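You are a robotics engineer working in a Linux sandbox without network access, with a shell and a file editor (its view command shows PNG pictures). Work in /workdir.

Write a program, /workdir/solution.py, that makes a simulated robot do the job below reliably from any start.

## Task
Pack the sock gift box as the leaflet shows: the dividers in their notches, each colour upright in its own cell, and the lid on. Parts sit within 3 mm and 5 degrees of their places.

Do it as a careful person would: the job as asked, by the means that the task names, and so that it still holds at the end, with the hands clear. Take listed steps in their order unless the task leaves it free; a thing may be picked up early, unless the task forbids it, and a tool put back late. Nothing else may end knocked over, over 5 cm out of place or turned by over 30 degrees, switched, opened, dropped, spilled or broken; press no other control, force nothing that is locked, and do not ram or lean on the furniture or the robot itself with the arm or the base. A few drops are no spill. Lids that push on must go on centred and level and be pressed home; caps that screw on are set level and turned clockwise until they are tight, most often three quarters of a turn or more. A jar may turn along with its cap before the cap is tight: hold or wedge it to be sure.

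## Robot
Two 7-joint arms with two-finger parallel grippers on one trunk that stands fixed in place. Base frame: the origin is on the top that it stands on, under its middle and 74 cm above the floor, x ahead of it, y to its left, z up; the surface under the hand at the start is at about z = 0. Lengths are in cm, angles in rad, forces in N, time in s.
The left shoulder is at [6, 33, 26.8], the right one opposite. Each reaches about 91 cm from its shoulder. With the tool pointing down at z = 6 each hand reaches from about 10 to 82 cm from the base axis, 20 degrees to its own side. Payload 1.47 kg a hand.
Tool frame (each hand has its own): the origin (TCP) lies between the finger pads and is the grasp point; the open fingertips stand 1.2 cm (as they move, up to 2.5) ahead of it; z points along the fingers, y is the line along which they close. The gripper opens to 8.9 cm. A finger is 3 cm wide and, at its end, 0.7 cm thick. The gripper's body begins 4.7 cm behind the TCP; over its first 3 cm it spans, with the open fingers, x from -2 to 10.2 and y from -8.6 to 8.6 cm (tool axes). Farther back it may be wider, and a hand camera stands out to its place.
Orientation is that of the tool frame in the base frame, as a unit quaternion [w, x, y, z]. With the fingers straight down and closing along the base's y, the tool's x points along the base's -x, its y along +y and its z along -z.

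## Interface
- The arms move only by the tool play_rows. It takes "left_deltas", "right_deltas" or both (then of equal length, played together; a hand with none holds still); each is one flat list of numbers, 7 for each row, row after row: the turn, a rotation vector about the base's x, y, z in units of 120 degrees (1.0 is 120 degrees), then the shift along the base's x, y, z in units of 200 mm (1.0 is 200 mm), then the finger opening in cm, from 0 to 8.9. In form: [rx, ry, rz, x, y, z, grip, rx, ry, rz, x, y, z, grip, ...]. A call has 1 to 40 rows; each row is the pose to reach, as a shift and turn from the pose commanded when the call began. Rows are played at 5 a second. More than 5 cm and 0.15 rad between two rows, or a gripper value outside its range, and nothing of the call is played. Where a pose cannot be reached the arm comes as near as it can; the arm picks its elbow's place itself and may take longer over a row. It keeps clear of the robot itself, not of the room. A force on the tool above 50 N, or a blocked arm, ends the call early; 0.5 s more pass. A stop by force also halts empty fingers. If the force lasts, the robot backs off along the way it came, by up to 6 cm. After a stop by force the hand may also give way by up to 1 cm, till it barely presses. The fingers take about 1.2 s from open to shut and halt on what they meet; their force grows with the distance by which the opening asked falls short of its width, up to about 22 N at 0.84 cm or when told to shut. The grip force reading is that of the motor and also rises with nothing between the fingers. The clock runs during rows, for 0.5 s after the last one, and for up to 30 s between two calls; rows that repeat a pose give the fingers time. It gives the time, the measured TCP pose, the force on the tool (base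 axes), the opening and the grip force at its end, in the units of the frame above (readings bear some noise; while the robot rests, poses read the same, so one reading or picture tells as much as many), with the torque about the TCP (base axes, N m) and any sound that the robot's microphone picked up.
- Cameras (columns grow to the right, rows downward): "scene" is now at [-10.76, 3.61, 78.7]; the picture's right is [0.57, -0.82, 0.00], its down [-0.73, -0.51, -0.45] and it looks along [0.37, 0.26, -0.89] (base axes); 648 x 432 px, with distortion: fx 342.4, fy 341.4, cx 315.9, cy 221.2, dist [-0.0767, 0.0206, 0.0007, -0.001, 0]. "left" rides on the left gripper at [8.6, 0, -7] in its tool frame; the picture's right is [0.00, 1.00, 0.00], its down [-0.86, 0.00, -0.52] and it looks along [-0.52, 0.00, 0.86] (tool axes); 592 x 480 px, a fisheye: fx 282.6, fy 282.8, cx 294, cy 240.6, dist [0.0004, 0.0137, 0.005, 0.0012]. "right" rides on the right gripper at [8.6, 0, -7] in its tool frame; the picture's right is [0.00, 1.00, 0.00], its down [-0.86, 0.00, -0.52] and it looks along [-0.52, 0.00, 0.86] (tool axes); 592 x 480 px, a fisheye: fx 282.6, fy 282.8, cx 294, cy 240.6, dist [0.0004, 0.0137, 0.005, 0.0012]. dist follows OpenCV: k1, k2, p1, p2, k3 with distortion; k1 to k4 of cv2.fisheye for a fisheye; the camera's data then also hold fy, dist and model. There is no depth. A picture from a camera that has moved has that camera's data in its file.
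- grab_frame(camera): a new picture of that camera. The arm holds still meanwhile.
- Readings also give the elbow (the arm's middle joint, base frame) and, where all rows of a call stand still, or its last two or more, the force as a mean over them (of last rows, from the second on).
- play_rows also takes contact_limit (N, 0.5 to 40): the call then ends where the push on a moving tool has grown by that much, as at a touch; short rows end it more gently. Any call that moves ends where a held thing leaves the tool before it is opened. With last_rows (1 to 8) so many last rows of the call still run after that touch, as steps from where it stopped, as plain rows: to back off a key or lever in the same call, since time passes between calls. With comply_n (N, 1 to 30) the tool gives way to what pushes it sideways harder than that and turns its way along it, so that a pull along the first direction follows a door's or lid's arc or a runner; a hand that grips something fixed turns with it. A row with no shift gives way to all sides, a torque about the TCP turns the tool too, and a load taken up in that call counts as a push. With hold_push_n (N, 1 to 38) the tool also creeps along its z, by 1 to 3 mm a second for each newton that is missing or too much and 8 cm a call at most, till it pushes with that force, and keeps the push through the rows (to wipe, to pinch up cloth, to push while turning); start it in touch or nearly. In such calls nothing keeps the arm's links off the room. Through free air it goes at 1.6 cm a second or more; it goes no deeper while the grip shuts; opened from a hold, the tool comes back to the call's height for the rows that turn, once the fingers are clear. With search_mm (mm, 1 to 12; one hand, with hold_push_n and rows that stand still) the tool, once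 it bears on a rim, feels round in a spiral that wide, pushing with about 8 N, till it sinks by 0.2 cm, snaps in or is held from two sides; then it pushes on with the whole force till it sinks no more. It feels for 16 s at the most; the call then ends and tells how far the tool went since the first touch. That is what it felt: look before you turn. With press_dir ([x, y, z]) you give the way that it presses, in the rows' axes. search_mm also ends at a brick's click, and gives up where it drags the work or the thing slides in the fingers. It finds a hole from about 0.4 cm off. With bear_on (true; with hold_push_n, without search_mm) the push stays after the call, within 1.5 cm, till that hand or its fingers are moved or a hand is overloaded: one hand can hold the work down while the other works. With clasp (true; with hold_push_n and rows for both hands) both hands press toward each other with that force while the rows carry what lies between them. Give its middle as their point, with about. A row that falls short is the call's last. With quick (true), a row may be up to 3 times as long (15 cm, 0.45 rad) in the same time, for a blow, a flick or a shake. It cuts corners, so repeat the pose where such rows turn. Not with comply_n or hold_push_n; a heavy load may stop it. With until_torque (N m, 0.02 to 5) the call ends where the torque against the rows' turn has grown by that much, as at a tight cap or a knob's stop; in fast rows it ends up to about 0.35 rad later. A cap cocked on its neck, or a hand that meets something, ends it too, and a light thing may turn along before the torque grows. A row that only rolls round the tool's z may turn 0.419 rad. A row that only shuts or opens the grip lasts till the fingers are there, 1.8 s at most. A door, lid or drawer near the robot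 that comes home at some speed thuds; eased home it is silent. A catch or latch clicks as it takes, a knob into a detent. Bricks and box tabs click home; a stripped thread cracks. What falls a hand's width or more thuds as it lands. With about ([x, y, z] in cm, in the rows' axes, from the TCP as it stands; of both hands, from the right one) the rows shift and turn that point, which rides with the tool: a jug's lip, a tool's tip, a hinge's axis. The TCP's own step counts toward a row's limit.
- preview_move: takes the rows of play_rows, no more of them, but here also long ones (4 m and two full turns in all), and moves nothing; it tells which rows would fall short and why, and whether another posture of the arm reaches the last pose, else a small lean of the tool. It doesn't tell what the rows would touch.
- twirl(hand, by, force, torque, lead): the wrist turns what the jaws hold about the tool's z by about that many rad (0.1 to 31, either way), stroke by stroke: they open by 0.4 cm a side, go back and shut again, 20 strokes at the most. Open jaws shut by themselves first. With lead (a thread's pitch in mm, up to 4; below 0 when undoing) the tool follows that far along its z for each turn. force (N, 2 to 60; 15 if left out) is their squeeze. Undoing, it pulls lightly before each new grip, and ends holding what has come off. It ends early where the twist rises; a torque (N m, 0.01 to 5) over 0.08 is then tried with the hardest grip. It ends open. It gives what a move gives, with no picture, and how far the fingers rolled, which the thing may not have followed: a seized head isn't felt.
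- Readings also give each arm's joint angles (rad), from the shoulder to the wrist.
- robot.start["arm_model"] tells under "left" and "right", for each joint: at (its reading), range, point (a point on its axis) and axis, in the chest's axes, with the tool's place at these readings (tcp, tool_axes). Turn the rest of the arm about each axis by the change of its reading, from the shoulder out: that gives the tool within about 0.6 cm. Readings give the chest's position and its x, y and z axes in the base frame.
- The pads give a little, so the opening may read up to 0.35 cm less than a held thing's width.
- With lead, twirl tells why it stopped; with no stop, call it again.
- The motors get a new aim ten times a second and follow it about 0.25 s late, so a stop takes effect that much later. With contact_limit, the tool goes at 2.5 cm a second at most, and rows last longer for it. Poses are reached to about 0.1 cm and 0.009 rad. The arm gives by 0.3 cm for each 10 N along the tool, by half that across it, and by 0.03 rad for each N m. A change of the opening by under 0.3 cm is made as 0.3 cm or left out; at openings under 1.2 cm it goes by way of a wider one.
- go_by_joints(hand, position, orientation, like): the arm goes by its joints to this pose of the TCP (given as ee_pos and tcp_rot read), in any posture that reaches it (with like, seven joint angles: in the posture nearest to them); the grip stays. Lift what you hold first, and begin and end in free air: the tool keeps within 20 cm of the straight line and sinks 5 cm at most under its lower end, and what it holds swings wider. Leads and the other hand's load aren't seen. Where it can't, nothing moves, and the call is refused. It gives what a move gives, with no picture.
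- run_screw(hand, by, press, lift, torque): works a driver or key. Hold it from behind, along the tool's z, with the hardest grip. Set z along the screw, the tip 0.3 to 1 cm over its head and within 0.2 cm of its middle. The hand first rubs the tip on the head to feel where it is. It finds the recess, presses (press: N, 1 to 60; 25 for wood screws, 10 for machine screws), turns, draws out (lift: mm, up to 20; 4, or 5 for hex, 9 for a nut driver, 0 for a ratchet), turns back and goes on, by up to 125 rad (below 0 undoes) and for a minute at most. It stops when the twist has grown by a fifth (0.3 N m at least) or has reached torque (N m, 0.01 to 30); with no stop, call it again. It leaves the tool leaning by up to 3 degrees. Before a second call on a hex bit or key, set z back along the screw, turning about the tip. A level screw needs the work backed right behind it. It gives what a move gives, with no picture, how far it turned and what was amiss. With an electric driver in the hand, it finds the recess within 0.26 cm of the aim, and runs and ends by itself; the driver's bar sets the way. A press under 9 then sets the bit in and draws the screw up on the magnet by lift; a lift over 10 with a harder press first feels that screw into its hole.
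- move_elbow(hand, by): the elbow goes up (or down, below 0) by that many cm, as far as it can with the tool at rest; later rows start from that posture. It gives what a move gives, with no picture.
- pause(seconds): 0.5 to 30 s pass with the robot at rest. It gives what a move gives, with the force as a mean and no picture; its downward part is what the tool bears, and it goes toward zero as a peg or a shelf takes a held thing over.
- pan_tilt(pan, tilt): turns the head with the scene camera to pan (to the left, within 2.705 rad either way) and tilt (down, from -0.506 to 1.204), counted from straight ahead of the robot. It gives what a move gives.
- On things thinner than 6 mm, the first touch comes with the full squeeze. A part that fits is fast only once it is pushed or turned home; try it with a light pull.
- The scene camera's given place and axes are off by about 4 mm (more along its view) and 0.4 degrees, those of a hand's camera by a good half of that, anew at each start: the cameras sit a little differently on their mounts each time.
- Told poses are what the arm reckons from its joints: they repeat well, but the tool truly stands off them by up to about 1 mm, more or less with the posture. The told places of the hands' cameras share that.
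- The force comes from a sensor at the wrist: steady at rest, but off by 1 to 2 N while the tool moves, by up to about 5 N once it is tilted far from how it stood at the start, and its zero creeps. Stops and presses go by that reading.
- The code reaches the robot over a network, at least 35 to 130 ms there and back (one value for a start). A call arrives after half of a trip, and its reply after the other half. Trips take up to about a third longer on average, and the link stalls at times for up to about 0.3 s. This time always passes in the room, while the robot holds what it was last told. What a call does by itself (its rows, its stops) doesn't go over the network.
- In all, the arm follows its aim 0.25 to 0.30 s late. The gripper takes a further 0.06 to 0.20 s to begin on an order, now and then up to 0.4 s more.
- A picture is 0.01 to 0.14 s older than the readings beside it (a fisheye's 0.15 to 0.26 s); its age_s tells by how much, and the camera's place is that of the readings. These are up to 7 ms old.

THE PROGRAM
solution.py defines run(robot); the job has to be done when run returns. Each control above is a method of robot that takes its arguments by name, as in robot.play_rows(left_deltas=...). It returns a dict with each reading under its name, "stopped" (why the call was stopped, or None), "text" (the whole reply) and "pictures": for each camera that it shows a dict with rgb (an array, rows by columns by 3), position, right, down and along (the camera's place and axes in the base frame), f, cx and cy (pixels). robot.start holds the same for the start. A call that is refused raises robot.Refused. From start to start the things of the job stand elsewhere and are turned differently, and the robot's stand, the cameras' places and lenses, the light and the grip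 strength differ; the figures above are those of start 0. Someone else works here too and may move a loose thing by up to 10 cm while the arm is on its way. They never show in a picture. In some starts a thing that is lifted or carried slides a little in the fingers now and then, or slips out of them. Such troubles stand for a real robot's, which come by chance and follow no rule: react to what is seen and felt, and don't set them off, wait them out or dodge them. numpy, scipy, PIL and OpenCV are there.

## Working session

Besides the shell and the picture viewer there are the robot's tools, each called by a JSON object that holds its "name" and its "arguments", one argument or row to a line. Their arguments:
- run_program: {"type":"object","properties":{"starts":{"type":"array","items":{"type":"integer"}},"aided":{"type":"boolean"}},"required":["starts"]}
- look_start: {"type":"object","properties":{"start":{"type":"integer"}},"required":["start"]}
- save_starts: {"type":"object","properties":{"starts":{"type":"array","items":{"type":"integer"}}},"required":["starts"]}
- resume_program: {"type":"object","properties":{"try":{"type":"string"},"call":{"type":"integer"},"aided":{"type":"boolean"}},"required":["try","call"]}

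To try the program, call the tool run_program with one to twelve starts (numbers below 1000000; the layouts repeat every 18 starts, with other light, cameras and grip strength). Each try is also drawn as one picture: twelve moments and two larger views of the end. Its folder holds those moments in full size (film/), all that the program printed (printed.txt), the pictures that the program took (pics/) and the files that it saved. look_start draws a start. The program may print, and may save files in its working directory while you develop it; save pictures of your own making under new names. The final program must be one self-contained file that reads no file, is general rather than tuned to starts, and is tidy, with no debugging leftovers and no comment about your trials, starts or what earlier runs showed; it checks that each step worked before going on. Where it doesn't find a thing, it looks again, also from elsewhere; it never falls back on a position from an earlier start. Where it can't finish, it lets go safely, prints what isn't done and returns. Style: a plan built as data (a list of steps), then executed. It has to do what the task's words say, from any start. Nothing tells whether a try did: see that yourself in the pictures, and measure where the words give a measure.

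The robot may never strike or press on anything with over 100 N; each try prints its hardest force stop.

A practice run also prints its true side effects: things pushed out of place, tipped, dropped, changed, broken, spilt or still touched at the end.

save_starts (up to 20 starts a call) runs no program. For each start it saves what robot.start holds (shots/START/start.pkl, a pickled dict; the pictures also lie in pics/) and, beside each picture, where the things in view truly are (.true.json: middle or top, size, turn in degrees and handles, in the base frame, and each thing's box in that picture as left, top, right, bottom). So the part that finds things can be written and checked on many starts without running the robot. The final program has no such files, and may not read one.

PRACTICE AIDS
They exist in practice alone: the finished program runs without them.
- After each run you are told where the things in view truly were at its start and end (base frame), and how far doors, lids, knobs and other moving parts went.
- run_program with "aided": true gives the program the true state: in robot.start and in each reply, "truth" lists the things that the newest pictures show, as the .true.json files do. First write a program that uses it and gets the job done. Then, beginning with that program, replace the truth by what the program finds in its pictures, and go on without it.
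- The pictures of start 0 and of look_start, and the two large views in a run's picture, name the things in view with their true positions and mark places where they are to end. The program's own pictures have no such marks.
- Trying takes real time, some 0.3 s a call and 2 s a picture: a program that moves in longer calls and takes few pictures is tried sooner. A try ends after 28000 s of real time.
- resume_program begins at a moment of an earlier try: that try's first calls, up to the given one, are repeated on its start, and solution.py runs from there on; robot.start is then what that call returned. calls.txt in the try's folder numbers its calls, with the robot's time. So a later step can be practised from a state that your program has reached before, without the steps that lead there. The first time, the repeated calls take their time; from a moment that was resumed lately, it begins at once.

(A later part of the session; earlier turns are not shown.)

```bash
cd /workdir && sed -n 1,330p src/c_parts.py
```

```text
# --------------------------------------------------------------- the parts (cm)
# Each part's frame lies in the middle of its underside, x along its length. The box's y points away from the robot.
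# A shape is (half length, half width, rounding, height); a solid is a pose with a shape.

PITCH, FLOOR, SHOULDER, RIM = 5.8, 0.4, 3.0, 4.4    # cell spacing; heights of the floor, the red wall and the liner
BOX_SHAPE = (12.25, 6.45, 0, RIM)
WORK_AREA = ((28, 20), (26, 56))                    # middle and half size of the table in front of the robot
HALF_TURNS = [flat(0, 0), flat(0, 0, 0, np.pi)]
LEANS = (0, 0.26, -0.26)
SLIDES = [(0, 0, down, 0, tilt, 0) for down in (0, 0.45) for tilt in (0, 0.09, -0.09)]    # in the tool's frame

# Colours relative to the table: middle and spread of View.tone.
TONES = {
    "red": ((0.85, -0.23, -0.45), (0.28, 0.16, 0.9)),
    "orange": ((0.43, 0.5, -0.1), (0.16, 0.22, 0.8)),
    "yellow": ((-0.06, 0.8, 0.0), (0.11, 0.3, 0.8)),
    "green": ((-0.72, 0.22, -0.3), (0.3, 0.25, 1.0)),
    "white": ((-0.21, -0.18, 0.5), (0.1, 0.11, 0.7)),
    "blue": ((-0.52, -0.72, -0.3), (0.25, 0.3, 1.0)),
    "pink": ((0.24, -0.39, 0.25), (0.18, 0.16, 0.8)),
    "purple": ((0.12, -0.84, -0.35), (0.22, 0.28, 1.0)),
    "liner": ((0.03, 0.4, 0.45), (0.14, 0.2, 0.45)),
    "floor": ((0.92, -0.13, -0.15), (0.25, 0.18, 0.8)),
    "ribbon": ((0.02, 0.6, 0.4), (0.11, 0.24, 0.5)),
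    "card": ((-0.16, -0.1, 0.6), (0.1, 0.13, 0.6)),
}

RIM_OUTLINE = np.concatenate(
    [strip([c - 2.3, s * 5.85, RIM], [c + 2.3, s * 5.85, RIM], 0.4) for s in (1, -1) for c in (-8.7, -2.9, 2.9, 8.7)] +
    [strip([s * 11.65, c - 2.3, RIM], [s * 11.65, c + 2.3, RIM], 0.4) for s in (1, -1) for c in (-2.9, 2.9)])


def clearance(points, solids):
    """Distance of each point from the nearest solid, negative inside it."""
    distance = np.full(points.shape[:-1], np.inf)
    for T, (half_u, half_v, rounding, height) in solids:
        u, v, w = np.moveaxis(place(inverse(T), points), -1, 0)
        beside = off_rectangle(u, v, half_u, half_v) - rounding
        distance = np.minimum(distance, off_rectangle(np.maximum(beside + 50, 0), w - height / 2, 50, height / 2))
    return distance


def free_of(solids, area, step):
    """Which places of an area, as View.from_above lays it out, those solids leave free."""
    return clearance(level_grid(1, *area, step), solids) > 0.5


def level_change(T, x):
    return T @ flat(x[0], x[1], 0, x[2])


def nearest_turn(T, yaw):
    """T, or T turned half round: whichever is nearer to that yaw."""
    return T @ HALF_TURNS[int(abs(wrap(yaw_of(T) - yaw)) > np.pi / 2)]


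def arc(radius, z, start, end):
    """Points on a level arc between two angles in degrees."""
    return np.array([(radius * np.cos(a), radius * np.sin(a), z) for a in np.radians(np.linspace(start, end, 7))])


def in_sight(view, points, solids):
    """Which of the points those solids do not hide."""
    rays = points + np.geomspace(0.01, 0.8, 24)[:, None, None] * (view.position() - points)
    return clearance(rays, solids).min(0) > 0.1


class Box:
    """The box, measured by its liner's rim and by the dividers among its `contents`."""

    def __init__(self):
        self.pose, self.contents = None, []

    def solid(self):
        return self.pose, BOX_SHAPE

    def walls(self):
        return ([(self.pose @ flat(0, s * 6.05), (12.25, 0.4, 0, RIM)) for s in (1, -1)] +
                [(self.pose @ flat(s * 11.85, 0), (0.4, 6.45, 0, RIM)) for s in (1, -1)])

    def holds(self, T):
        return clearance(raised(T, 1)[None, :3, 3], [self.solid()])[0] < 0

    def refine(self, view, guess, covers=()):
        """Its pose near the guess, or None. `covers` are solids that may hide some of it."""
        tops = [place(part.seat, part.top) for part in self.contents if isinstance(part, Divider)]
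        rolls = [(guess @ part.seat, part.shape) for part in self.contents if isinstance(part, Roll)]
        outline = np.concatenate([RIM_OUTLINE, *tops])
        outline = outline[in_sight(view, place(guess, outline[:, 0]), rolls + list(covers))]
        rim = Evidence(view, view.rgb[..., 1], lambda x: (place(level_change(guess, x), outline) + x[3] * Z, view.camera()))
        x = fit([rim], [1, 1, 0.1, 0.03])
        hits, across = rim.hits(x), crosswise(outline)
        if hits.sum() < max(50, 0.4 * rim.inside.sum()) or min(hits[across].sum(), hits[~across].sum()) < 10:
            return None
        return level_change(guess, x)

    def find(self, view, area=WORK_AREA, covers=()):
        def pattern(u, v):
            d = off_rectangle(u, v, 11.65, 5.85)
            return share(np.abs(d) < 0.4) - share(np.abs(d - 1.6) < 0.4), 0.3 * (share(d < -1) - share(np.abs(d - 2.5) < 0.5))

        gold = view.like("liner") * view.rgb[..., 1]
        layers = thin_lines(view, gold, RIM, area, 0.4), view.from_above(view.like("floor"), RIM, *area, 0.4)
        score, dx, dy, yaw = search(layers, pattern, 16.5, 0.4, np.radians(np.arange(-180, 0, 2.5)))
        guess = nearest_turn(flat(area[0][0] + dx, area[0][1] + dy, 0, yaw), -np.pi / 2)
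        return self.refine(view, guess, covers) if score > 0.2 else None

    def see(self, view, covers=()):
        """Its pose in that view, even if it has been moved, or None."""
        found = None if self.pose is None else self.refine(view, self.pose, covers)
        return self.find(view, WORK_AREA, covers) if found is None else found


class Part:
    """Something to pack. `seat` is its place in the box, `pose` where it is, if that is known, else `near` may tell about where.

    Each kind gives its shape, its `width` between the fingers, the openings to take it and to `release` it,
    the height of its underside over the seat for the last look (`approach`), the `turns` that leave it the same,
    the `pushes` (N) that seat it and the `nudges` to try where it does not go in. Its `grips` for the way to its seat,
    and its `spare_grips` for other ways, are (cost, tool pose in its own frame)."""

    turns, spare_grips = HALF_TURNS, ()

    def __init__(self, name, seat):
        self.name, self.seat, self.pose, self.near = name, seat, None, None

    def lose(self, near):
        self.pose, self.near = None, near[:3, 3]

    def fallen(self, T):
        """Whether in that pose it has to be set up again before it can go to its seat."""
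        return False

    def entry(self, grip):
        """The poses over its seat through which it goes in."""
        return [flat(0, 0, RIM + 0.4 - self.seat[2, 3])]

    def at_grip(self, view, guess):
        """Its pose between the open fingers, or None if it is not there."""
        return guess

    def seated(self, views, seat):
        """Its pose near its seat, or None."""
        return self.refine(views[0], seat)

    def facing(self, poses, eye):
        """The poses mirrored so that the eye lies on the positive side of each axis."""
        signs = np.sign(np.einsum("nij,ni->nj", poses[:, :3, :3], eye - poses[:, :3, 3]) + 1e-9)
        return poses * np.column_stack([signs, np.ones(len(poses))])[:, None]

    def seek(self, views, site, others):
        """Its pose, however it may lie, from several views of a site, or None. It cannot be where the solids `others` are.

        Seen `facing`, the points `inside` show its colour and the points `outside` do not; both count from its middle."""
        fields = [cv2.GaussianBlur(self.showing(view), (0, 0), 0.8) for view in views]
        room = np.array([level_grid(z, site[:2], (20, 20), 0.25) for z in np.arange(0.2, 13, 0.4)])
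        shown = np.min([view.at(field, room) for view, field in zip(views, fields)], 0)
        points = room[shown > 0.4]
        points = points[clearance(points, others) > 0.3]
        if len(points) < 30:
            return None

        def score(poses):
            contrast = 0
            for view, field in zip(views, fields):
                faced = self.facing(poses, view.position())
                inside, outside = (view.at(field, place_all(faced, p)).mean(1) for p in (self.inside, self.outside))
                contrast = contrast + (inside - outside) / len(views)
            core = place_all(poses, self.core)
            return contrast - (clearance(core, others) < 0.1).mean(1) - np.maximum(0, -core[..., 2].min(1))

        chance, count = np.random.default_rng(0), 12000
        first, second = points[chance.integers(len(points), size=(2, count))]
        dx, dy, dz = (second - first).T
        angles = np.column_stack([np.arctan2(dy, dx), -np.arctan2(dz, np.hypot(dx, dy)) * chance.random(count),
                                  chance.uniform(-np.pi, np.pi, count)])
        poses = np.tile(np.eye(4), (count, 1, 1))
        poses[:, :3, :3] = Rotation.from_euler("ZYX", angles).as_matrix()
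        poses[:, :3, 3] = first - np.einsum("nij,nj->ni", poses[:, :3, :3], chance.choice(self.inside, count))
        middle, contrast = evolve(score, poses, np.zeros(3))
        note("    seek %.2f" % contrast, len(points))
        return self.settled(views, middle) if contrast > 0.3 else None

    def in_hand(self, views, guess, tool):
        """Its pose between the fingers, where it may have slid since it was taken, or None."""
        found, support = align(self.edges, views, guess, tool, [0.5, 0.03, 0.5, 0, 0.1, 0.005], SLIDES)
        note("    support %.2f" % support)
        return found if support > 0.4 else None


class Divider(Part):
    HEIGHT, RACK_FLOOR = 3.8, 1.2
    width, opening, release, approach, pushes = 0.3, 2.2, 2.0, 4.8, (4, 7)
    nudges = [(0, 0), (0.1, 0.1), (-0.1, -0.1), (0.1, -0.1), (-0.1, 0.1)]

    def __init__(self, name, seat, length):
        super().__init__(name, seat)
        self.length, self.shape = length, (length / 2, 0.15, 0, self.HEIGHT)
        self.top = np.concatenate([strip([c - 2.4, 0, self.HEIGHT], [c + 2.4, 0, self.HEIGHT], 0.3, 0.25)
                                   for c in np.arange(3 - length / 2, length / 2 - 2, PITCH)])
        # A short one is held off its middle, where it crosses the long one.
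        offsets = {0: 0.2, -2: 0, 2: 0.5, -4: 0.5, 4: 0.8} if length > 3 * PITCH else {2.9: 0, 3.7: 0.3, -2.9: 1, -3.7: 1.2}
        self.grips = [(cost, tool_down(offset, 0, 4.2, 0, lean)) for offset, cost in offsets.items() for lean in LEANS]
        # One that lies flat is taken by its edges.
        self.spare_grips = [(abs(offset) / 4, pose((offset, 0, 1.9), (roll, 0, 0)) @ tool_down(0, 0, 2.2))
                            for offset in (0, 2, -2, 4, -4) for roll in (np.pi / 2, -np.pi / 2)]
        half, along = length / 2, np.linspace(0.3 - length / 2, length / 2 - 0.3, 12)
        self.core = lattice(along[::3], [0], (-1.5, 1.5))
        self.inside = np.vstack([lattice(along, [0], [1.9]), lattice(along, [0.15], (-1.6, 0, 1.6))])
        self.outside = np.vstack([lattice(along, [-0.45], [2.2]), lattice(along, [0.45], [-2.2]),
                                  lattice((half + 0.4, -half - 0.4), [0], (-1.4, 0, 1.4, 1.9))])

    def fallen(self, T):
        return tilt_of(T) > 0.8

    def entry(self, grip):
        """The end farther from the grip dips past the red wall's ledge and leans on that wall, which leaves the other room."""
        side, dip = (-1 if grip[0, 3] > 0 else 1), 0.8 / self.length
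        return [pose((side * x, 0, z), (0, side * tilt, 0)) for x, z, tilt in (
            (-0.3, 4.6, dip), (-0.3, 2.6, dip), (0.2, 2.6, dip), (0.4, 2.2, 0), (0.3, 2.2, 0))]

    def showing(self, view):
        return view.like("card")

    def settled(self, views, middle):
        """Its pose from that of its middle. If it lies flat, its slots tell which edge is the top."""
        def slots(T):
            points = lattice((-PITCH, 0, PITCH), [0], (2.6, 3, 3.4)) if self.length > 3 * PITCH else lattice([0], [0], (0.4, 0.8, 1.2))
            shifts = [min(np.mean([view.at(view.rgb[..., 2], place(T, points + x * X)) for view in views]) for x in np.arange(-0.4, 0.5, 0.1))]
            return shifts[0]

        both = [backed(middle @ pose(turn=(roll, 0, 0)), self.HEIGHT / 2) for roll in (0, np.pi)]
        upper = min(both, key=tilt_of)
        return min(both, key=slots) if self.fallen(upper) else upper

    def edges(self, view, T):
        """The top edge without the long one's notches, and the edges that bound it in this view."""
        eye, h, half = place(inverse(T), view.position()), self.HEIGHT, self.length / 2
        side = 0.15 * np.sign(eye[1])
        outline = [self.top]
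        if abs(eye[1]) > 3:
            outline.append(edge([-half, side, 0], [half, side, 0], -Z, 0.25))
        for s in (1, -1):
            y, z = (-side, 0) if s * eye[0] > half else (side, h)
            outline.append(edge([s * half, -0.08, z], [s * half, 0.08, z], s * X, 0.019))
            if abs(eye[1]) > 3:
                outline.append(edge([s * half, y, 0.2], [s * half, y, h - 0.3], s * X, 0.25))
        return np.concatenate(outline), 2 * (view.rgb[..., 2] / 2) ** 1.75

    def refine(self, view, guess):
        """Its pose near the guess, at that height and tilt, or None."""
        def top(view, T):
            outline, field = self.edges(view, T)
            return outline[(outline[:, 0, 2] == self.HEIGHT) | (np.abs(outline[:, 0, 1]) < 0.1)], view.rgb[..., 1]

        found, support = align(top, [view], guess, guess, [0.5, 0.5, 0, 0, 0, 0.05])
        return found if support > 0.55 else None

    def seated(self, views, seat):
        """The notches hide its ends, so only its top is measured."""
        found, support = align(lambda view, T: (self.top, view.rgb[..., 2]), views, seat, seat, [0, 0.1, 0.3, 0, 0.05, 0.01], SLIDES[:3])
        note("    support %.2f" % support)
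        return found if support > 0.4 else None

    def find(self, view, taken, area):
        """A divider of this length that stands in the rack, clear of the solids `taken`."""
        def pattern(u, v):
            on, beside = np.exp(-(v / 0.3) ** 2), np.abs(np.abs(v) - 1.2) < 0.25
            along, beyond = np.abs(u) < self.length / 2, np.abs(np.abs(u) - self.length / 2 - 1.7) < 1.3
            return [share(on * along) - 0.7 * share(beside & along) - 0.9 * share(on * beyond)]

        lines = thin_lines(view, view.like("card") * view.rgb[..., 1], self.RACK_FLOOR + self.HEIGHT, area, 0.33)
        yaws = np.radians(np.arange(-180, 0, 50 / self.length))
        score, dx, dy, yaw = search([lines * free_of(taken, area, 0.33)], pattern, self.length / 2 + 3.2, 0.33, yaws)
        return self.refine(view, flat(area[0][0] + dx, area[0][1] + dy, self.RACK_FLOOR, yaw)) if score > 0.35 else None


class Roll(Part):
    """A sock roll, named by its colour. It is measured by the spiral on its top."""

    RADIUS, HEIGHT = 2.4, 6.2
    TOP = np.array([p for p in level_grid(HEIGHT, (0, 0), (2, 2), 0.16).reshape(-1, 3) if np.hypot(p[0], p[1]) < 1.75])
    SPIRAL = np.exp(1j * (2 * np.pi * np.hypot(TOP[:, 0], TOP[:, 1]) / 0.59 - np.arctan2(TOP[:, 1], TOP[:, 0])))
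    shape, width, opening, release, approach, pushes = (0, 0, RADIUS, HEIGHT), 4.8, 7.2, 5.7, 7.0, (5,)
    nudges = [(0, 0), (0.3, 0), (-0.3, 0), (0, 0.3), (0, -0.3)]
    turns = [flat(0, 0, 0, angle) for angle in np.radians(np.arange(0, 360, 15))]
    grips = [(0, tool_down(0, 0, 6.5, 0, lean)) for lean in LEANS]
    spare_grips = [(cost, tool_down(-0.7 * np.sin(lean), 0, z, 0, lean))
                   for z, cost in ((5, 0), (6.7, 1)) for lean in (0, 0.4, -0.4, 0.8, -0.8)]
    core = lattice([0], [0], (-2, 0, 2))
    inside = np.vstack([arc(1.9, 3.1, 0, 360), arc(0.9, 3.1, 0, 360), *(arc(2.3, z, -70, 70) for z in (2.4, 1.3, -1.5, -2.5))])
    outside = np.vstack([arc(2.8, 3.3, 90, 270), arc(2.8, -3.3, -90, 90), lattice([0], (2.8, -2.8), (-2.5, -1.5, 1.5, 2.5))])

    def fallen(self, T):
        return tilt_of(T) > 0.1 or T[2, 3] > 1

    def showing(self, view):
        return view.like(self.name)

    def facing(self, poses, eye):
        """Also spun round its axis, so that x points towards the eye."""
        poses = super().facing(poses, eye)
        x, y, _ = np.einsum("nij,ni->jn", poses[:, :3, :3], eye - poses[:, :3, 3])
        return poses @ changed(np.eye(4), np.eye(4), np.outer(np.arctan2(y, x), [0, 0, 0, 0, 0, 1]))

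    def settled(self, views, middle):
        """Its pose from that of its middle, with its y level."""
        axis = middle[:3, 2] * np.sign(middle[2, 2])
        turned = flat(*middle[:3, 3], np.arctan2(axis[1], axis[0])) @ pose(turn=(0, np.arccos(min(axis[2], 1)), 0))
        found = backed(turned, self.HEIGHT / 2)
        return flat(*middle[:2, 3]) if tilt_of(found) < 0.3 and middle[2, 3] < 4.2 else found

    def spiral_match(self, view, poses):
        seen = view.at(view.relief, place_all(poses, self.TOP))
        seen -= seen.mean(1, keepdims=True)
        return np.abs(seen @ self.SPIRAL) / np.sqrt(len(self.SPIRAL) / 2 * (seen ** 2 + 1e-5).sum(1))

    def refine(self, view, guess):
        """Its pose near the guess, at that height and tilt, or None."""
        found, score = sweep(lambda poses: self.spiral_match(view, poses), guess, guess,
                             (2.4, 2.4, 0, 0, 0, 0), (0.12, 0.12, 1, 1, 1, 1))
        colour = view.at(view.like(self.name), place(found, self.TOP)).mean()
        note("    spiral", round(score, 2), round(colour, 2))
        return found if score > 0.5 and colour > 0.25 else None

    def find(self, view, taken, area):
        """Where its colour shows as a disc, clear of the solids `taken`."""
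        def pattern(u, v):
```

```bash
cd /workdir && sed -n 330,410p src/c_parts.py; cat src/d_arm.py; cat src/z_dev.py
```

```text
        def pattern(u, v):
            return [share(np.hypot(u, v) < 2.1) - share(np.abs(np.hypot(u, v) - 3.3) < 0.5)]

        seen = view.from_above(view.like(self.name), self.HEIGHT, *area, 0.25)
        score, dx, dy, _ = search([seen * free_of(taken, area, 0.25)], pattern, 4, 0.25, [0])
        guess = flat(area[0][0] + dx, area[0][1] + dy)
        if score < 0.3:
            return None
        return self.refine(view, guess) if view.on_hand else guess

    def at_grip(self, view, guess):
        self.sample = view, self.refine(view, guess)
        return self.sample[1]

    def in_hand(self, views, guess, tool):
        """Matches its top and its paper band with the picture from before it was taken."""
        before, stood = self.sample
        eye = place(inverse(stood), before.position())
        side = np.array([(self.RADIUS * np.cos(a), self.RADIUS * np.sin(a), z) for z in np.arange(1.2, 4.7, 0.12)
                         for a in np.arctan2(eye[1], eye[0]) + np.linspace(-0.6, 0.6, 5)])

        def looks(view, poses):
            return view.at(view.relief, place_all(poses, self.TOP))[..., None], view.at(view.tone, place_all(poses, side))[..., :2]

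        sight = pose(place(guess, self.HEIGHT * Z))
        across = unit(np.cross(tool[:3, 1], sight[:3, 3] - views[0].position()))
        sight[:3, :3] = np.column_stack([across, tool[:3, 1], np.cross(across, tool[:3, 1])])
        reference = looks(before, stood[None])
        found, score = sweep(lambda poses: sum(map(likeness, looks(views[0], poses), reference)) / 2, guess, sight,
                             (1.2, 0, 1.05, 0, 0.24, 0), (0.1, 1, 0.15, 1, 0.03, 1))
        note("    match", round(score, 2))
        return found if score > 0.55 else None


class Lid(Part):
    """The clear lid. It is measured by its ribbon and held by its bow."""

    TOP = 4.4
    shape, width, opening, release, approach, pushes = (12.2, 6.4, 0, TOP), 4.0, 7.0, 6.5, 4.4, (4, 10)
    nudges = [(0, 0), (0.2, 0), (-0.2, 0), (0, 0.2), (0, -0.2)]
    grips = [(0, tool_down(0, 0, 6.9, np.pi / 2))]
    core = lattice((-10, 10), (-5, 5), [0])
    inside = np.vstack([lattice((-11.6, -9, -6, -3.5, 3.5, 6, 9, 11.6), (-0.3, 0.3), [0]), lattice((-0.3, 0.3), (-5.8, -3.5, 3.5, 5.8), [0])])
    outside = np.vstack([lattice((-11.6, -8, -4, 4, 8, 11.6), (-1, 1), [0]), lattice((-1, 1), (-5.8, -4, 4, 5.8), [0])])

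    def showing(self, view):
        return view.like("ribbon")

    def settled(self, views, middle):
        """Its pose from that of its ribbon's crossing."""
        guess = backed(min((middle @ pose(turn=(roll, 0, 0)) for roll in (0, np.pi)), key=tilt_of), self.TOP)
        found, support = align(self.edges, views, guess, guess, [0.5, 0.5, 0.5, 0.1, 0.1, 0.1])
        return found if support > 0.45 else None

    def edges(self, view, T):
        z = self.TOP
        outline = [piece for s in (1, -1) for piece in (
            strip([s * 3.2, 0, z], [s * 11.8, 0, z], 1.2), edge([s * 12.25, -0.45, z], [s * 12.25, 0.45, z], s * X, 0.08),
            strip([0, s * 2.8, z], [0, s * 6.1, z], 1.2, 0.2), edge([-0.45, s * 6.45, z], [0.45, s * 6.45, z], s * Y, 0.08))]
        return np.concatenate(outline), view.rgb[..., 1] - view.rgb[..., 2]

    def refine(self, view, guess):
        """Its pose near the guess, at that height and tilt, or None."""
        found, support = align(self.edges, [view], guess, guess, [1, 1, 0.03, 0, 0, 0.1])
        return found if support > 0.45 else None

    def find(self, view, taken, area):
        def pattern(u, v):
            d = np.minimum(off_rectangle(u, v, 12, 0), off_rectangle(u, v, 0, 6.2))
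            away = np.hypot(u, v) > 3.5
            return [0.8 * share(d < 0.55) + 0.2 * share(np.hypot(u, v) < 1.8) - share(away & (np.abs(d - 1.5) < 0.4))]

        gold = view.from_above(view.like("ribbon"), self.TOP, *area, 0.4)
        score, dx, dy, yaw = search([gold], pattern, 14.5, 0.4, np.radians(np.arange(-180, 0, 3)))
        return self.refine(view, flat(area[0][0] + dx, area[0][1] + dy, 0, yaw)) if score > 0.3 else None


# ------------------------------------------------------------------ the arms


class Trouble(Exception):
    """Something did not go as planned; the step looks afresh and tries again."""


class Arm:
    """One arm. It moves in polar coordinates round its own base, so that the wrist never has to wind past its stop.

    `reach` is the range of the wrist's distance from the base, `twist` the middle of the range of the hand's
    heading, counted from the direction in which the arm points."""

    def __init__(self, robot, name, reach, twist, rest):
        self.robot, self.name, self.reach, self.twist = robot, name, reach, twist
        self.base = np.add(robot.start["arm_model"][name]["point"][0], robot.start["chest position"])[:2]
        self.rest = self.from_polar([*rest, twist, 0, 0])
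        self.eye = Eye()
        self.read(robot.start)
        self.aim, self.opening, self.rest_joints = self.tool, WIDE, None
        self.holding, self.held_width = None, 0

    def read(self, reply):
        w, x, y, z = reply[self.name + "_tcp_rot"]
        self.tool = pose(reply[self.name + "_ee_pos"], Rotation.from_quat([x, y, z, w]).as_rotvec())
        self.width, self.joints = reply[self.name + "_grip_width"], reply[self.name + "_joint angles"]

    def polar(self, tool):
        """Distance, direction, height, heading from that direction, and lean about two axes."""
        dx, dy = tool[:2, 3] - self.base
        direction = np.arctan2(dy, dx)
        turn = tool @ inverse(tool_down(0, 0, 0))
        heading = np.arctan2(turn[1, 0] - turn[0, 1], turn[0, 0] + turn[1, 1])
        lean = turn_of(flat(0, 0, 0, -heading) @ turn)[:2]
        return np.array([np.hypot(dx, dy), direction, tool[2, 3], self.twist + wrap(heading - direction - self.twist), *lean])

    def from_polar(self, p):
        x, y = self.base + p[0] * np.array([np.cos(p[1]), np.sin(p[1])])
        return flat(x, y, p[2], p[1] + p[3]) @ pose(turn=(p[4], p[5], 0)) @ tool_down(0, 0, 0)

    def above(self, point, height, twist):
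        """The pose over a point, or as near to it as the arm reaches with ease."""
        distance, direction = self.polar(tool_down(*point))[:2]
        distance = np.clip(distance, self.reach[0] + 7, self.reach[1] - 7)
        return self.from_polar([distance, direction, height, self.twist + twist, 0, 0])

    def strain(self, tool):
        """How awkward a pose is for the arm: 0 if easy, infinite if out of reach."""
        distance = np.linalg.norm(place(tool, -WRIST * Z)[:2] - self.base)
        spare = min(distance - self.reach[0], self.reach[1] - distance)
        wound = abs(self.polar(tool)[3] - self.twist)
        if spare < 0 or wound > 2.9:
            return np.inf
        return max(0, 1 - spare / 3) + max(0, wound - 2.2)

    def path(self, targets, step, turn):
        """Poses from the present aim through the targets, at most `step` cm and `turn` rad apart."""
        poses, a = [], self.polar(self.aim)
        for b in map(self.polar, targets):
            d = b - a
            length = np.linalg.norm([d[0], d[1] * max(a[0], b[0]), d[2]])
            angle = np.hypot(d[1] + d[3], np.hypot(d[4], d[5])) + abs(d[1] + d[3]) * np.hypot(d[4], d[5]) / 4
            count = int(np.ceil(max(length / step, angle / turn, 1)))
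            poses += [self.from_polar(a + d * k / count) for k in range(1, count + 1)]
            a = b
        return poses

    def rows(self, poses):
        values = [[*turn_of(T @ inverse(self.aim)) / np.radians(120), *(T[:3, 3] - self.aim[:3, 3]) / 20, self.opening]
                  for T in poses]
        return {self.name + "_deltas": np.ravel(values).tolist()}

    def reaches(self, *targets):
        """Whether the robot itself reckons that it can pass through these poses."""
        reply = self.robot.preview_move(**self.rows(self.path(targets, 25, 0.9)))
        return "fall short" not in reply["text"]

    def move(self, *targets, step=3.5, touch=None):
        """Moves through the targets and comes to rest; with `touch` (N) only until it meets something.
        Tells whether it arrived."""
        poses = self.path(targets, step, 0.12)
        poses += poses[-1:] * 2
        while poses:
            count = 40 if all(apart(T, self.aim)[1] < 2.8 for T in poses[:40]) else 23
            batch, poses = poses[:count], poses[count:]
            reply = self.robot.play_rows(**self.rows(batch), **({"contact_limit": touch} if touch else {}))
            self.read(reply)
            if self.holding and ("left the tool" in (reply["stopped"] or "") or self.width < self.held_width / 2):
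                lost, self.holding, self.aim = self.holding, None, self.tool
                lost.lose(self.tool)
                note("SLIP", lost.name, self.name, self.tool[:3, 3])
                raise Trouble(f"the {lost.name} slipped from the fingers")
            if reply["stopped"] or any("out of reach" in key for key in reply):
                row = min(batch, key=lambda T: apart(T, self.tool)[0])
                on_line = touch and apart(row, self.tool)[0] < 0.5
                self.aim = raised(row, self.tool[2, 3] - row[2, 3]) if on_line else self.tool
                return False
            self.aim = batch[-1]
        if len(targets) > 1:
            self.aim = between(self.aim, self.tool, 0.25)
        return True

    def over(self, target, height):
        """The way to a pose: up to that height, across, and down."""
        return [raised(T, max(0, height - T[2, 3])) for T in (self.aim, target)] + [target]

    def travel(self, target, height=CLEAR):
        if not self.move(*self.over(target, height)):
            raise Trouble(f"the {self.name} arm was stopped on its way")

    def set_opening(self, opening):
        self.opening, self.holding = opening, None
        self.move(self.aim)

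    def grip(self, part, width):
        self.set_opening(0)
        found = self.width
        if abs(found - width) > 0.2:
            self.let_go(found + 1.5)
            raise Trouble(f"the grip on the {part.name} was {found} cm wide")
        self.holding, self.held_width = part, found

    def let_go(self, opening):
        """Eases the grip first, since a light thing can follow one finger through the first stroke."""
        self.set_opening(min(self.width + 0.4, WIDE))
        self.set_opening(min(opening, WIDE))

    def rise(self, height):
        if self.aim[2, 3] < height:
            self.move(raised(self.aim, height - self.aim[2, 3]), step=1.5)

    def take_posture(self, target, joints):
        x, y, z, w = Rotation.from_matrix(target[:3, :3]).as_quat()
        self.read(self.robot.go_by_joints(hand=self.name, position=target[:3, 3].tolist(),
                                          orientation=[float(v) for v in (w, x, y, z)], like=joints))
        self.aim = target if apart(target, self.tool)[0] < 0.3 else self.tool

    def go_to_rest(self):
        """Out of the way. The elbow drifts as the arm works, so it also takes its first posture again."""
        if apart(self.aim, self.rest)[0] > 1:
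            self.travel(self.rest)
        if np.abs(np.subtract(self.joints, self.rest_joints)).max() > 0.3:
            self.take_posture(self.rest, self.rest_joints)

    def look(self):
        picture = self.robot.grab_frame(camera=self.name)["pictures"][self.name]
        return View(picture, self.eye, [place(self.tool, piece) for piece in finger_pieces(self.width)])


# ---- development only
import pickle as _pickle, time as _time
class _Note:
    r = None; lines = []; seeks = []; hook = None; limit = 900
    def __call__(s, *a):
        if s.r is not None: s.lines.append(' '.join([str(len(s.r._log) - 1)] + [str(x).replace('array', '').replace('np.float64', '') for x in a]))
    def eyes(s, p): _pickle.dump({c: (e.mount, e.table) for c, e in dict(left=p.left.eye, right=p.right.eye, scene=p.eye).items()}, open('eyes.pkl', 'wb'))
    def preview(s, arm, a, b): s('  preview fails', arm.name, arm.polar(a), arm.polar(b), s.r._log[-1][2]['text'][22:150])
    def truth(s, part, P):
        c = place(P, [0, 0, dict(Divider=1.9, Roll=3.1, Lid=3.2)[type(part).__name__]])
        L = [t for l in s.r._log[-3:] if isinstance(l[2], dict) for t in l[2].get('truth', []) if part.name in t['name']]
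        if not L: return ''
        t = min(L[::-1], key=lambda t: np.linalg.norm(c - t['centre']))
        return f"err {c - t['centre']} tilt {t['tilt']} vs {np.degrees(tilt_of(P)):.1f}"
    def in_hand(s, part, arm, P, G):
        D = inverse(arm.tool) @ P @ inverse(G); a = np.degrees(turn_of(D)[1])
        s('  SLID' if abs(a) > 1.5 or abs(D[2, 3]) > .25 else '  in hand', D[:3, 3], '%.1f' % a, s.truth(part, P))
    def check(s, part, seat, P):
        s('  check', None if P is None else ((inverse(seat) @ P)[:3, 3], s.truth(part, P)))
    def seek(s, p, part, views, site):
        T = [(t['centre'], t['yaw'], t['tilt']) for t in s.r.truth if part.name in t['name'] and np.linalg.norm(np.subtract(t['centre'], site)[:2]) < 25]
        P = part.pose
        s('  SEEK', part.name, site, None if P is None else (place(P, [0, 0, dict(Divider=1.9, Roll=3.1, Lid=3.2)[type(part).__name__]]), round(np.degrees(tilt_of(P)))), 'truth', T)
        s.seeks.append(dict(i=len(s.r._log) - 1, name=part.name, site=site, others=p.others(part), box=p.box.pose)); _pickle.dump(s.seeks, open('seeks.pkl', 'wb'))
note = _Note()
class _Logged:
    def __init__(s, robot):
        s._r, s.start, s.Refused, s._log = robot, robot.start, robot.Refused, []
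        s.truth = {}
        if 'arm_model' not in s.start:
            s.start = dict(robot.pause(seconds=0.5), arm_model={h: dict(point=[[6, y, -26.8]]) for h, y in (('left', 33), ('right', -33))})
        s._note('start', {}, s.start)
    def _note(s, name, kw, rep):
        s._log.append((name, kw, {k: ({c: {a: b for a, b in p.items() if a != 'rgb'} for c, p in v.items()} if k == 'pictures' else v) for k, v in rep.items()}))
        if rep.get('truth'): s.truth = rep['truth']
    def __getattr__(s, name):
        def call(**kw):
            if len(s._log) > note.limit: raise SystemError('too many calls')
            try:
                rep = (note.hook and note.hook(s._r, name, kw)) or getattr(s._r, name)(**kw)
            except s.Refused as e:
                s._log.append((name, kw, str(e))); raise
            s._note(name, kw, rep)
            return rep
        return call
_run = run
def run(robot):
    np.set_printoptions(precision=2, suppress=True, linewidth=200)
    note.r = r = _Logged(robot); note.lines = []; note.seeks = []
    try:
        _run(r)
    finally:
        _pickle.dump(r._log, open('log.pkl', 'wb')); open('notes.txt', 'w').write('\n'.join(note.lines) + '\n')
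        print('cpu %.0f' % _time.process_time())
```

```bash
cd /workdir && cat src/e_pack.py
```

```text
# ------------------------------------------------------------------- packing

LOOKOUTS = [tool_down(24, 54, 21), tool_down(24, 56, 21, np.pi / 2), tool_down(34, 50, 21), tool_down(30, 25, 21)]
SITES = [np.array([28, y, 0]) for y in (30, 52, 5, -20)]    # from over these, the hands see the whole work area
EXCHANGE = flat(29.5, 19.5, 17, 1.15)                       # where the right hand holds a divider's end; x runs along the divider


class Way:
    """How a part is to be moved: by which arm, with which grip, and where to (`spot`, or else its seat), turned how.

    Once the part is taken, `source` is the tool's pose at that moment and `held` the part's pose in the tool's frame."""

    def __init__(self, cost, arm, grip, turn, spot):
        self.cost, self.arm, self.grip, self.turn, self.spot = cost, arm, grip, turn, spot
        self.source, self.held, self.troubles = None, None, 0


class Packer:
    def __init__(self, robot, parts):
        self.robot, self.parts, self.box, self.eye, self.way = robot, parts, Box(), Eye(), None
        self.left = Arm(robot, "left", (13, 49), np.radians(-25), (30, np.radians(80), 22))
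        self.right = Arm(robot, "right", (24, 69), -np.pi, (32, np.radians(-15), 28))
        self.arms = self.left, self.right
        self.fixtures = [(flat(*arm.base), (0, 0, 6, 40)) for arm in self.arms] + [(flat(0, 0), (0, 0, 4, 80))]

    # Getting ready

    def get_ready(self):
        """Brings both arms into their working postures, clear of the scene camera's sight."""
        for arm in self.arms:
            arm.rise(33)
        self.right.take_posture(self.right.rest, [-0.26, -0.3, 0, 2.2, 0, 1.3, 0])
        self.left.take_posture(tool_down(12, 68, 33), [-1.4, -0.3, 0, 2.2, 0, 1.3, 1.7])
        self.left.take_posture(self.left.rest, [0.2, -0.4, -1.3, 2.15, 2.7, -1.15, 0.1])    # wrist turned over, to reach close in
        for arm in self.arms:
            arm.rest_joints = arm.joints
        self.robot.pan_tilt(pan=0.4, tilt=1.1)

    def find_box(self):
        self.survey()
        for lookout in reversed(LOOKOUTS):
            if self.box.pose is not None:
                return
            self.left.travel(lookout)
            self.box.pose = self.box.find(self.left.look())
        raise Trouble("the box was not found")

    def calibrate(self, arm):
        """Looks at the box from four sides, and finds the seat of the camera that makes the pictures agree."""
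        self.make_way(arm)
        views = []
        for height, twist in (22, 0), (13, -1.4), (13, 0), (13, 1.4):
            arm.travel(arm.above(self.box.pose[:3, 3], height, twist), 13)
            views.append(arm.look())
            self.see_box(views[-1])
        rims = [Evidence(view, view.rgb[..., 1],
                         lambda x, view=view: (place(level_change(self.box.pose, x), RIM_OUTLINE), view.camera(x[3:])))
                for view in views]
        x = fit(rims, [1, 1, 0.1, 0.3, 0.3, 0.3, 0.005, 0.005, 0.005], (10, 7, 4, 2, 2))
        note("calibrated", arm.name, x * 10, [(int(e.hits(x).sum()), int(e.inside.sum())) for e in rims])
        if any(rim.hits(x).sum() < 0.6 * rim.inside.sum() for rim in rims):
            raise Trouble(f"the {arm.name} camera's pictures of the box do not agree")
        arm.eye.mount, self.box.pose = x[3:], level_change(self.box.pose, x)
        note.eyes(self)

    def make_way(self, working=None):
        for arm in self.arms:
            if arm is not working:
                arm.go_to_rest()

    # Looking

    def loose(self):
        return [part for part in self.parts if part not in self.box.contents]

    def others(self, part):
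        """The solids of all else that is known, the box apart."""
        return (self.fixtures + [(self.box.pose @ other.seat, other.shape) for other in self.box.contents] +
                [(other.pose, other.shape) for other in self.loose() if other is not part and other.pose is not None])

    def find_standing(self, part, view):
        """The part's pose if it stands as it should outside the box, or None."""
        alike = [(other.pose, other.shape) for other in self.loose()
                 if other is not part and other.pose is not None and not isinstance(other, Roll)]
        return part.find(view, self.fixtures + [self.box.solid()] + alike, WORK_AREA)

    def see_box(self, view):
        covers = [(arm.tool @ self.way.held, Roll.shape) for arm in self.arms if isinstance(arm.holding, Roll)]
        found = self.box.see(view, covers)
        if found is None:
            self.survey()
            raise Trouble("the box is not in sight")
        if apart(found, self.box.pose)[0] > 1.5: note("BOX MOVED", self.box.pose[:2, 3], found[:2, 3])
        self.box.pose = found

    def survey(self):
        """Notes roughly where the box, the lid and the loose rolls are now."""
        self.make_way()
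        view = View(self.robot.grab_frame(camera="scene")["pictures"]["scene"], self.eye)
        box = self.box.see(view)
        if box is not None and (self.box.pose is None or apart(box, self.box.pose)[0] > 1.5):
            if self.box.pose is not None: note("BOX MOVED (scene)", self.box.pose[:2, 3], box[:2, 3])
            self.box.pose = box
        for part in reversed(self.loose()) if self.box.pose is not None else ():
            found = None if isinstance(part, Divider) else self.find_standing(part, view)
            if found is not None and (part.pose is None or apart(found, part.pose)[0] > 2):
                if part.pose is not None: note("MOVED (scene)", part.name, part.pose[:2, 3], found[:2, 3])
                part.pose = found

    def look_over(self, part, view):
        """Looks for the part where it should stand. Dividers look alike, so all loose ones are told apart afresh."""
        kin = [other for other in self.loose() if isinstance(part, Divider) and isinstance(other, Divider) and other is not part]
        for other in kin:
            other.pose = None if other.pose is None else other.refine(view, other.pose)
        for other in [part] + kin:
            if other.pose is None:
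                other.pose = self.find_standing(other, view)

    def seek(self, part, site):
        """Looks round a site from three sides for the part, however it may lie."""
        arm = min(self.arms_for(part), key=lambda arm: np.linalg.norm(arm.above(site, 0, 0)[:2, 3] - site[:2]))
        self.make_way(arm)
        arm.opening, views = 0, []
        for twist in 0, -2.1, 2.1:
            arm.travel(arm.above(site, 21, twist), 21)
            views.append(arm.look())
        self.look_over(part, views[0])
        if part.pose is None:
            part.pose = part.seek(views, site, self.others(part))
        note.seek(self, part, views, site)

    def locate(self, part):
        """Finds the part: where it was lost, else where such parts stand, else anywhere."""
        if part.pose is None and part.near is not None:
            self.seek(part, part.near)
        elif part.pose is not None and not isinstance(part, Divider) and not self.box.holds(part.pose):
            self.survey()
        if part.pose is None and not isinstance(part, Divider):
            self.survey()
        for lookout in LOOKOUTS:
            if part.pose is None:
                self.make_way(self.left)
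                self.left.travel(lookout)
                self.look_over(part, self.left.look())
        for site in SITES:
            if part.pose is None:
                self.seek(part, site)
        part.near = None
        if part.pose is None:
            raise Trouble(f"the {part.name} was not found")

    def post_watcher(self, part):
        """The right hand's camera watches a divider from the side, since the left one sees it only edge on."""
        x, y = (self.box.pose @ part.seat)[:2, 3]
        post = tool_down(x + 7, y - 21.5, 16, np.pi)
        if isinstance(part, Divider) and apart(post, self.right.aim)[0] > 2:
            self.right.opening = 0
            self.right.move(*self.right.over(post, CLEAR))

    def views_of_seat(self, arm, part):
        """Pictures of the part's seat, the first by that arm, all brought to agree on where the box is."""
        views = [arm.look()]
        self.see_box(views[0])
        if isinstance(part, Divider):
            self.post_watcher(part)
            views.append(self.right.look())
            box = self.box.refine(views[1], self.box.pose)
            if box is not None:
                views[1].told = self.box.pose @ inverse(box) @ views[1].told
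        return views

    def sits(self, part):
        """Whether a part that was let go over its seat sits there."""
        seat = self.box.pose @ part.seat
        if part.near is None or np.linalg.norm(part.near[:2] - seat[:2, 3]) > 5:
            return False
        arm = self.way.arm if part in self.parts and self.way.arm in self.arms_for(part) else self.left
        if np.linalg.norm(arm.aim[:2, 3] - seat[:2, 3]) > 8:
            self.make_way(arm)
            arm.travel(arm.above(seat[:3, 3], 16, 0), 19)
        views = self.views_of_seat(arm, part)
        seat = self.box.pose @ part.seat
        part.pose = part.seated(views, seat)
        note.check(part, seat, part.pose)
        return part.pose is not None and apart(part.pose, seat)[0] < 0.22 and apart(part.pose, seat)[1] < 0.06

    # Choosing a way

    def arms_for(self, part):
        return self.arms if isinstance(part, Roll) else [self.left]

    def solids(self, part):
        """What the hand has to keep clear of while it moves that part."""
        table = flat(0, 0, -10.5), (200, 200, 0, 10)
        return self.others(part) + [table] + ([self.box.solid()] if isinstance(part, Roll) else self.box.walls())

    @staticmethod
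    def cost(arm, tool, opening, solids):
        """How awkward and tight a pose is. The leaflet and the cartons stand beyond the work, so ahead counts too."""
        strain = arm.strain(tool)
        if strain == np.inf:
            return strain
        body = place(tool, HAND_BODY)
        gap, room = clearance(place(tool, np.vstack(finger_pieces(opening))), solids).min(), clearance(body, solids).min()
        if min(gap, room) < 0:
            return np.inf
        return strain + 3 * max(0, 0.8 - gap) + 0.3 * max(0, 3 - room) + 0.4 * max(0, body[:, 0].max() - 43)

    def goal(self, part, way):
        return (self.box.pose @ part.seat if way.spot is None else way.spot) @ way.turn

    def opening_for(self, part, start):
        if isinstance(part, Divider) and part.fallen(start):
            return part.HEIGHT + 1.2
        return part.release if self.box.holds(start) and not part.fallen(start) else part.opening

    def ways(self, part, arm, start, spot):
        """All ways for that arm from a start to a spot, or else to the seat."""
        solids, goal = self.solids(part), self.box.pose @ part.seat if spot is None else spot

        def holds(T, grip, opening):
            tools = [(T @ turn @ grip, turn) for turn in part.turns]
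            costs = [self.cost(arm, tool, opening, solids) for tool, _ in tools]
            return [(cost + 2 * (np.pi - tilt_of(tool)), arm.polar(tool)[3], turn)
                    for cost, (tool, turn) in zip(costs, tools) if cost < np.inf]

        for cost, grip in part.grips if spot is None else part.spare_grips:
            picks, puts = holds(start, grip, self.opening_for(part, start)), holds(goal, grip, part.release)
            for (cost_1, twist_1, turn_1), (cost_2, twist_2, turn_2) in itertools.product(picks, puts):
                yield Way(cost + cost_1 + cost_2 + 0.1 * abs(twist_1 - twist_2), arm, turn_1 @ grip, turn_2 @ turn_1.T, spot)

    def best_way(self, part, start, spot=None):
        """The easiest way that the robot itself reckons it can go, or None."""
        ways = sorted((way for arm in self.arms_for(part) for way in self.ways(part, arm, start, spot)), key=lambda way: way.cost)
        while ways:
            best, arm = ways[0], ways[0].arm
            pick, put = start @ best.grip, self.goal(part, best) @ best.grip
            if not arm.reaches(*arm.over(pick, CLEAR)):
                ways = [way for way in ways if way.arm is not arm or not turned_alike(way.grip, best.grip)]
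            elif not arm.reaches(*arm.over(pick, CLEAR), raised(pick, 8), raised(put, 8), put):
                ways = [way for way in ways if way.arm is not arm or not turned_alike(way.turn @ way.grip, best.turn @ best.grip)]
            else:
                note(part.name, arm.name, "cost %.1f" % best.cost, "relay" if spot is not None else "")
                return best
        return None

    def free_spots(self, part):
        """Places on the table with room for a roll, the roomiest and nearest to the box first."""
        places = level_grid(1, (27, 18), (16, 34), 1).reshape(-1, 3)
        room = clearance(places, self.others(part) + [self.box.solid()])
        merit = np.minimum(room, 6) - 0.05 * np.linalg.norm(places - (self.box.pose @ flat(20, 0))[:3, 3], axis=1)
        for _ in range(10):
            best = np.where(room > 3.3, merit, -np.inf).argmax()
            if room[best] > 3.3:
                yield flat(*places[best, :2])
            room[np.linalg.norm(places - places[best], axis=1) < 5] = 0

    def choose(self, part):
        """A way to the seat. Failing that, a roll goes by a free spot, and a fallen divider is lifted to be stood up."""
        way = None if part.fallen(part.pose) else self.best_way(part, part.pose)
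        if isinstance(part, Divider) and part.fallen(part.pose):
            way = self.best_way(part, part.pose, raised(part.pose, 8))
        for spot in self.free_spots(part) if way is None and isinstance(part, Roll) else ():
            way = self.best_way(part, spot) and self.best_way(part, part.pose, spot)
            if way:
                break
        if way is None:
            part.lose(part.pose)
            raise Trouble(f"no arm reaches the {part.name} and its place")
        return way

    # Moving a part

    def pick(self, part, way):
        """Takes the part and lifts it."""
        arm, stands = way.arm, part.pose
        part.lose(stands)
        arm.opening = self.opening_for(part, stands)
        lookout = raised(backed(stands @ way.grip, 2.5), 3.5)
        arm.travel(lookout, max(13, lookout[2, 3]))
        if not part.fallen(stands):
            self.post_watcher(part)
            seen = part.refine(arm.look(), stands)
            if seen is None or apart(seen, stands)[0] > 3:
                raise Trouble(f"the {part.name} is not where it was")
            stands = min((seen @ turn for turn in part.turns), key=lambda T: apart(T, stands)[1])
        tool, by_edges = stands @ way.grip, isinstance(part, Divider) and part.fallen(stands)
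        arm.move(raised(backed(tool, 2.5), 2.5))
        if arm.move(backed(tool, 2.5), step=0.5, touch=5):
            arm.move(backed(tool, -0.7 * by_edges), step=0.25 if by_edges else 0.5, touch=2 if by_edges else 5)
        if arm.aim[2, 3] > tool[2, 3] + 0.4:
            raise Trouble(f"the fingers met something on the way to the {part.name}")
        if by_edges:
            arm.move(raised(arm.aim, 0.15))
        elif way.spot is None:
            seen = part.at_grip(arm.look(), stands)
            if seen is None or apart(seen, stands)[0] > 0.25: note("  at grip", None if seen is None else (inverse(stands) @ seen)[:3, 3])
            if seen is None or apart(seen, stands)[0] > 0.6:
                raise Trouble(f"the {part.name} is not between the fingers")
            stands = seen
        arm.grip(part, part.HEIGHT if by_edges else part.width)
        held = inverse(arm.aim) @ stands
        way.source, way.held, self.way = arm.aim, pose((0, -(held @ way.grip)[1, 3], 0)) @ held, way
        if not arm.move(raised(arm.aim, 1.5), raised(arm.aim, 7.8), step=1):
            raise Trouble(f"the {part.name} could not be lifted")

    def hover(self, part, way):
        """Brings the part over its seat. Gives its pose in the tool's frame, seen together with the box."""
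        arm, held = way.arm, way.held
        for _ in range(4):
            end = self.goal(part, way) @ inverse(held)
            far = np.linalg.norm((end - arm.aim)[:2, 3]) > 2
            arm.travel(raised(end, part.approach), end[2, 3] + 7.4 if far else 0)
            found = part.in_hand(self.views_of_seat(arm, part), arm.tool @ way.held, arm.tool)
            if found is None: note("  IN HAND: none")
            else: note.in_hand(part, arm, found, way.held)
            held = held if found is None else inverse(arm.tool) @ found
            shift, turn = apart(self.goal(part, way) @ inverse(held), end)
            if shift < 0.5 and turn < 0.03:
                break
        return held

    def lower(self, part, way, held, nudge):
        """Lowers the part along its entry and pushes it home. Tells whether it got there."""
        arm, poses = way.arm, part.entry(way.grip)
        entry = [self.goal(part, way) @ flat(*nudge) @ T @ inverse(held) for T in poses]
        end = raised(entry[-1], -poses[-1][2, 3])
        if not arm.move(entry[0], step=0.6, touch=5):
            note("  STOPPED early", arm.tool[2, 3] - end[2, 3])
            return False
        for T in entry[1:]:
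            if not any(arm.move(T, step=0.18, touch=push) for push in part.pushes):
                note("  STOPPED in entry", arm.tool[:3, 3] - T[:3, 3], arm.tool[2, 3] - end[2, 3])
                return False
        for push in part.pushes:
            arm.move(raised(end, -0.6), step=0.18, touch=push)
            if arm.tool[2, 3] - end[2, 3] > 0.2: note("  STOPPED %.2f" % (arm.tool[2, 3] - end[2, 3]), nudge, push)
        return arm.tool[2, 3] - end[2, 3] < 0.3

    def put_in(self, part, way):
        for nudge in part.nudges:
            if self.lower(part, way, self.hover(part, way), nudge):
                part.lose(self.goal(part, way))
                way.arm.let_go(part.release)
                way.arm.rise(way.arm.aim[2, 3] + 7)
                return
        raise Trouble(f"the {part.name} does not go in")

    @staticmethod
    def set_down(arm, tool):
        """Lowers what the hand holds at that pose of the tool until it bears, and lets it go."""
        arm.travel(raised(tool, 7.8), tool[2, 3] + 7.8)
        arm.move(raised(tool, 2.5), step=0.6, touch=4) and arm.move(raised(tool, -1), step=0.2, touch=4)
        arm.let_go(arm.width + 1.5)
        arm.rise(arm.aim[2, 3] + 9)

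    def relay(self, part, way):
        self.set_down(way.arm, self.goal(part, way) @ inverse(way.held))
        part.pose = way.spot

    @staticmethod
    def pass_on(part, giver, taker, tool):
        """The taker comes along its fingers to that pose and takes the divider by its faces."""
        taker.opening = 3.5
        taker.travel(backed(tool, 6), tool[2, 3])
        if not taker.move(tool, step=0.5, touch=4):
            raise Trouble(f"the hands met while passing the {part.name}")
        taker.grip(part, part.width)
        giver.let_go(giver.width + 2)
        giver.move(backed(giver.aim, 6), step=1)

    def stand_up(self, part, way):
        """The right hand takes a divider that the left holds flat by its end, and turns it upright for the left."""
        left, right = self.arms
        self.make_way(left)
        upright, by_end = EXCHANGE @ flat(part.length / 2, 0, -part.HEIGHT / 2), EXCHANGE @ tool_down(0, 0, 0, np.pi, -np.pi / 2)
        rolls = [[EXCHANGE @ pose(turn=(roll * share, 0, 0)) @ inverse(EXCHANGE) for share in np.linspace(1, 0, 7)]
                 for roll in (np.pi / 2, -np.pi / 2)]
        options = [(roll, roll[0] @ upright @ turn @ inverse(way.held)) for roll in rolls for turn in part.turns]
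        roll, tool = max(options, key=lambda option: option[1][:3, 0] @ EXCHANGE[:3, 0] - option[1][2, 2])
        left.travel(tool, tool[2, 3])
        self.pass_on(part, left, right, roll[0] @ by_end)
        right.move(*(T @ by_end for T in roll))
        self.right.holding = None
        ways = [way for way in self.ways(part, left, upright, None) if way.grip[0, 0] > 0.99 and way.grip[0, 3] >= 0]
        self.right.holding = part
        if not ways:
            raise Trouble(f"the left arm does not reach the {part.name}'s seat")
        way = min(ways, key=lambda way: way.cost)
        self.pass_on(part, right, left, upright @ way.grip)
        way.source, way.held, self.way = self.way.source, inverse(way.grip), way
        right.go_to_rest()

    # The steps

    def pack(self, part):
        """Moves the part until it is seen to sit in its seat."""
        for _ in range(5):
            if not any(arm.holding for arm in self.arms):
                if self.sits(part):
                    return self.box.contents.append(part)
                self.locate(part)
                self.pick(part, self.choose(part))
            move = self.put_in if self.way.spot is None else self.stand_up if isinstance(part, Divider) else self.relay
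            move(part, self.way)
        raise Trouble(f"the {part.name} does not sit right")

    def recheck(self):
        """Looks once more at all rolls before the lid goes on, and packs again what has been disturbed."""
        self.make_way(self.left)
        self.left.opening = 0
        self.left.travel(self.left.above(self.box.pose[:3, 3], 19, 0))
        view = self.left.look()
        self.see_box(view)
        for part in [part for part in self.box.contents if isinstance(part, Roll)]:
            seat = self.box.pose @ part.seat
            found = part.refine(view, seat)
            note.check(part, seat, found)
            if found is None or apart(found, seat)[0] > 0.25:
                note("RECHECK", part.name)
                self.box.contents.remove(part)
                part.lose(seat)
        for part in self.loose():
            if isinstance(part, Roll):
                self.pack(part)

    def back_off(self, for_good=False):
        """Takes the arms to their rest. A part is kept in hand through one trouble; else it is put back."""
        self.robot.pause(seconds=1.5)
        for arm in self.arms:
            arm.move(arm.aim)
            if arm.opening == 0 and arm.width > 0.15:
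                part, carrier = arm.holding, arm is self.way.arm
                self.way.troubles += 1
                if for_good or not part or not carrier or self.way.troubles > 1:
                    self.set_down(arm, self.way.source if carrier else raised(arm.aim, -8))
                    if part:
                        part.lose(arm.aim)
            arm.rise(19)
        self.make_way()

    def attempt(self, action, *arguments):
        """Does one step, several times if need be. Gives None, or what kept it from being done."""
        reason = None
        for _ in range(6):
            try:
                if reason:
                    self.back_off()
                action(*arguments)
                return None
            except (Trouble, self.robot.Refused) as trouble:
                note("TROUBLE", trouble)
                reason = str(trouble)
        return reason


ROWS = {0.5: ("red", "orange", "yellow", "green"), -0.5: ("white", "blue", "pink", "purple")}


def run(robot):
    parts = [Divider("long divider", flat(0, 0, FLOOR), 23.5)]
    parts += [Divider("short divider", flat(x * PITCH, 0, FLOOR, np.pi / 2), 11.9) for x in (1, 0, -1)]
    parts += [Roll(colour, flat((k - 1.5) * PITCH, y * PITCH, FLOOR)) for y, row in ROWS.items() for k, colour in enumerate(row)]
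    lid = Lid("lid", flat(0, 0, SHOULDER))
    packer = Packer(robot, parts + [lid])
    note.packer = packer
    plan = [(packer.get_ready,), (packer.find_box,), (packer.calibrate, packer.right), (packer.calibrate, packer.left), (packer.survey,)]
    plan += [(packer.pack, part) for part in parts] + [(packer.recheck,), (packer.pack, lid), (packer.survey,)]
    for step in plan:
        if packer.attempt(*step):
            note("FAILED", step[0].__name__, [getattr(a, "name", "") for a in step[1:]])
            print("FAILED")
            packer.attempt(packer.back_off, True)
            break
```

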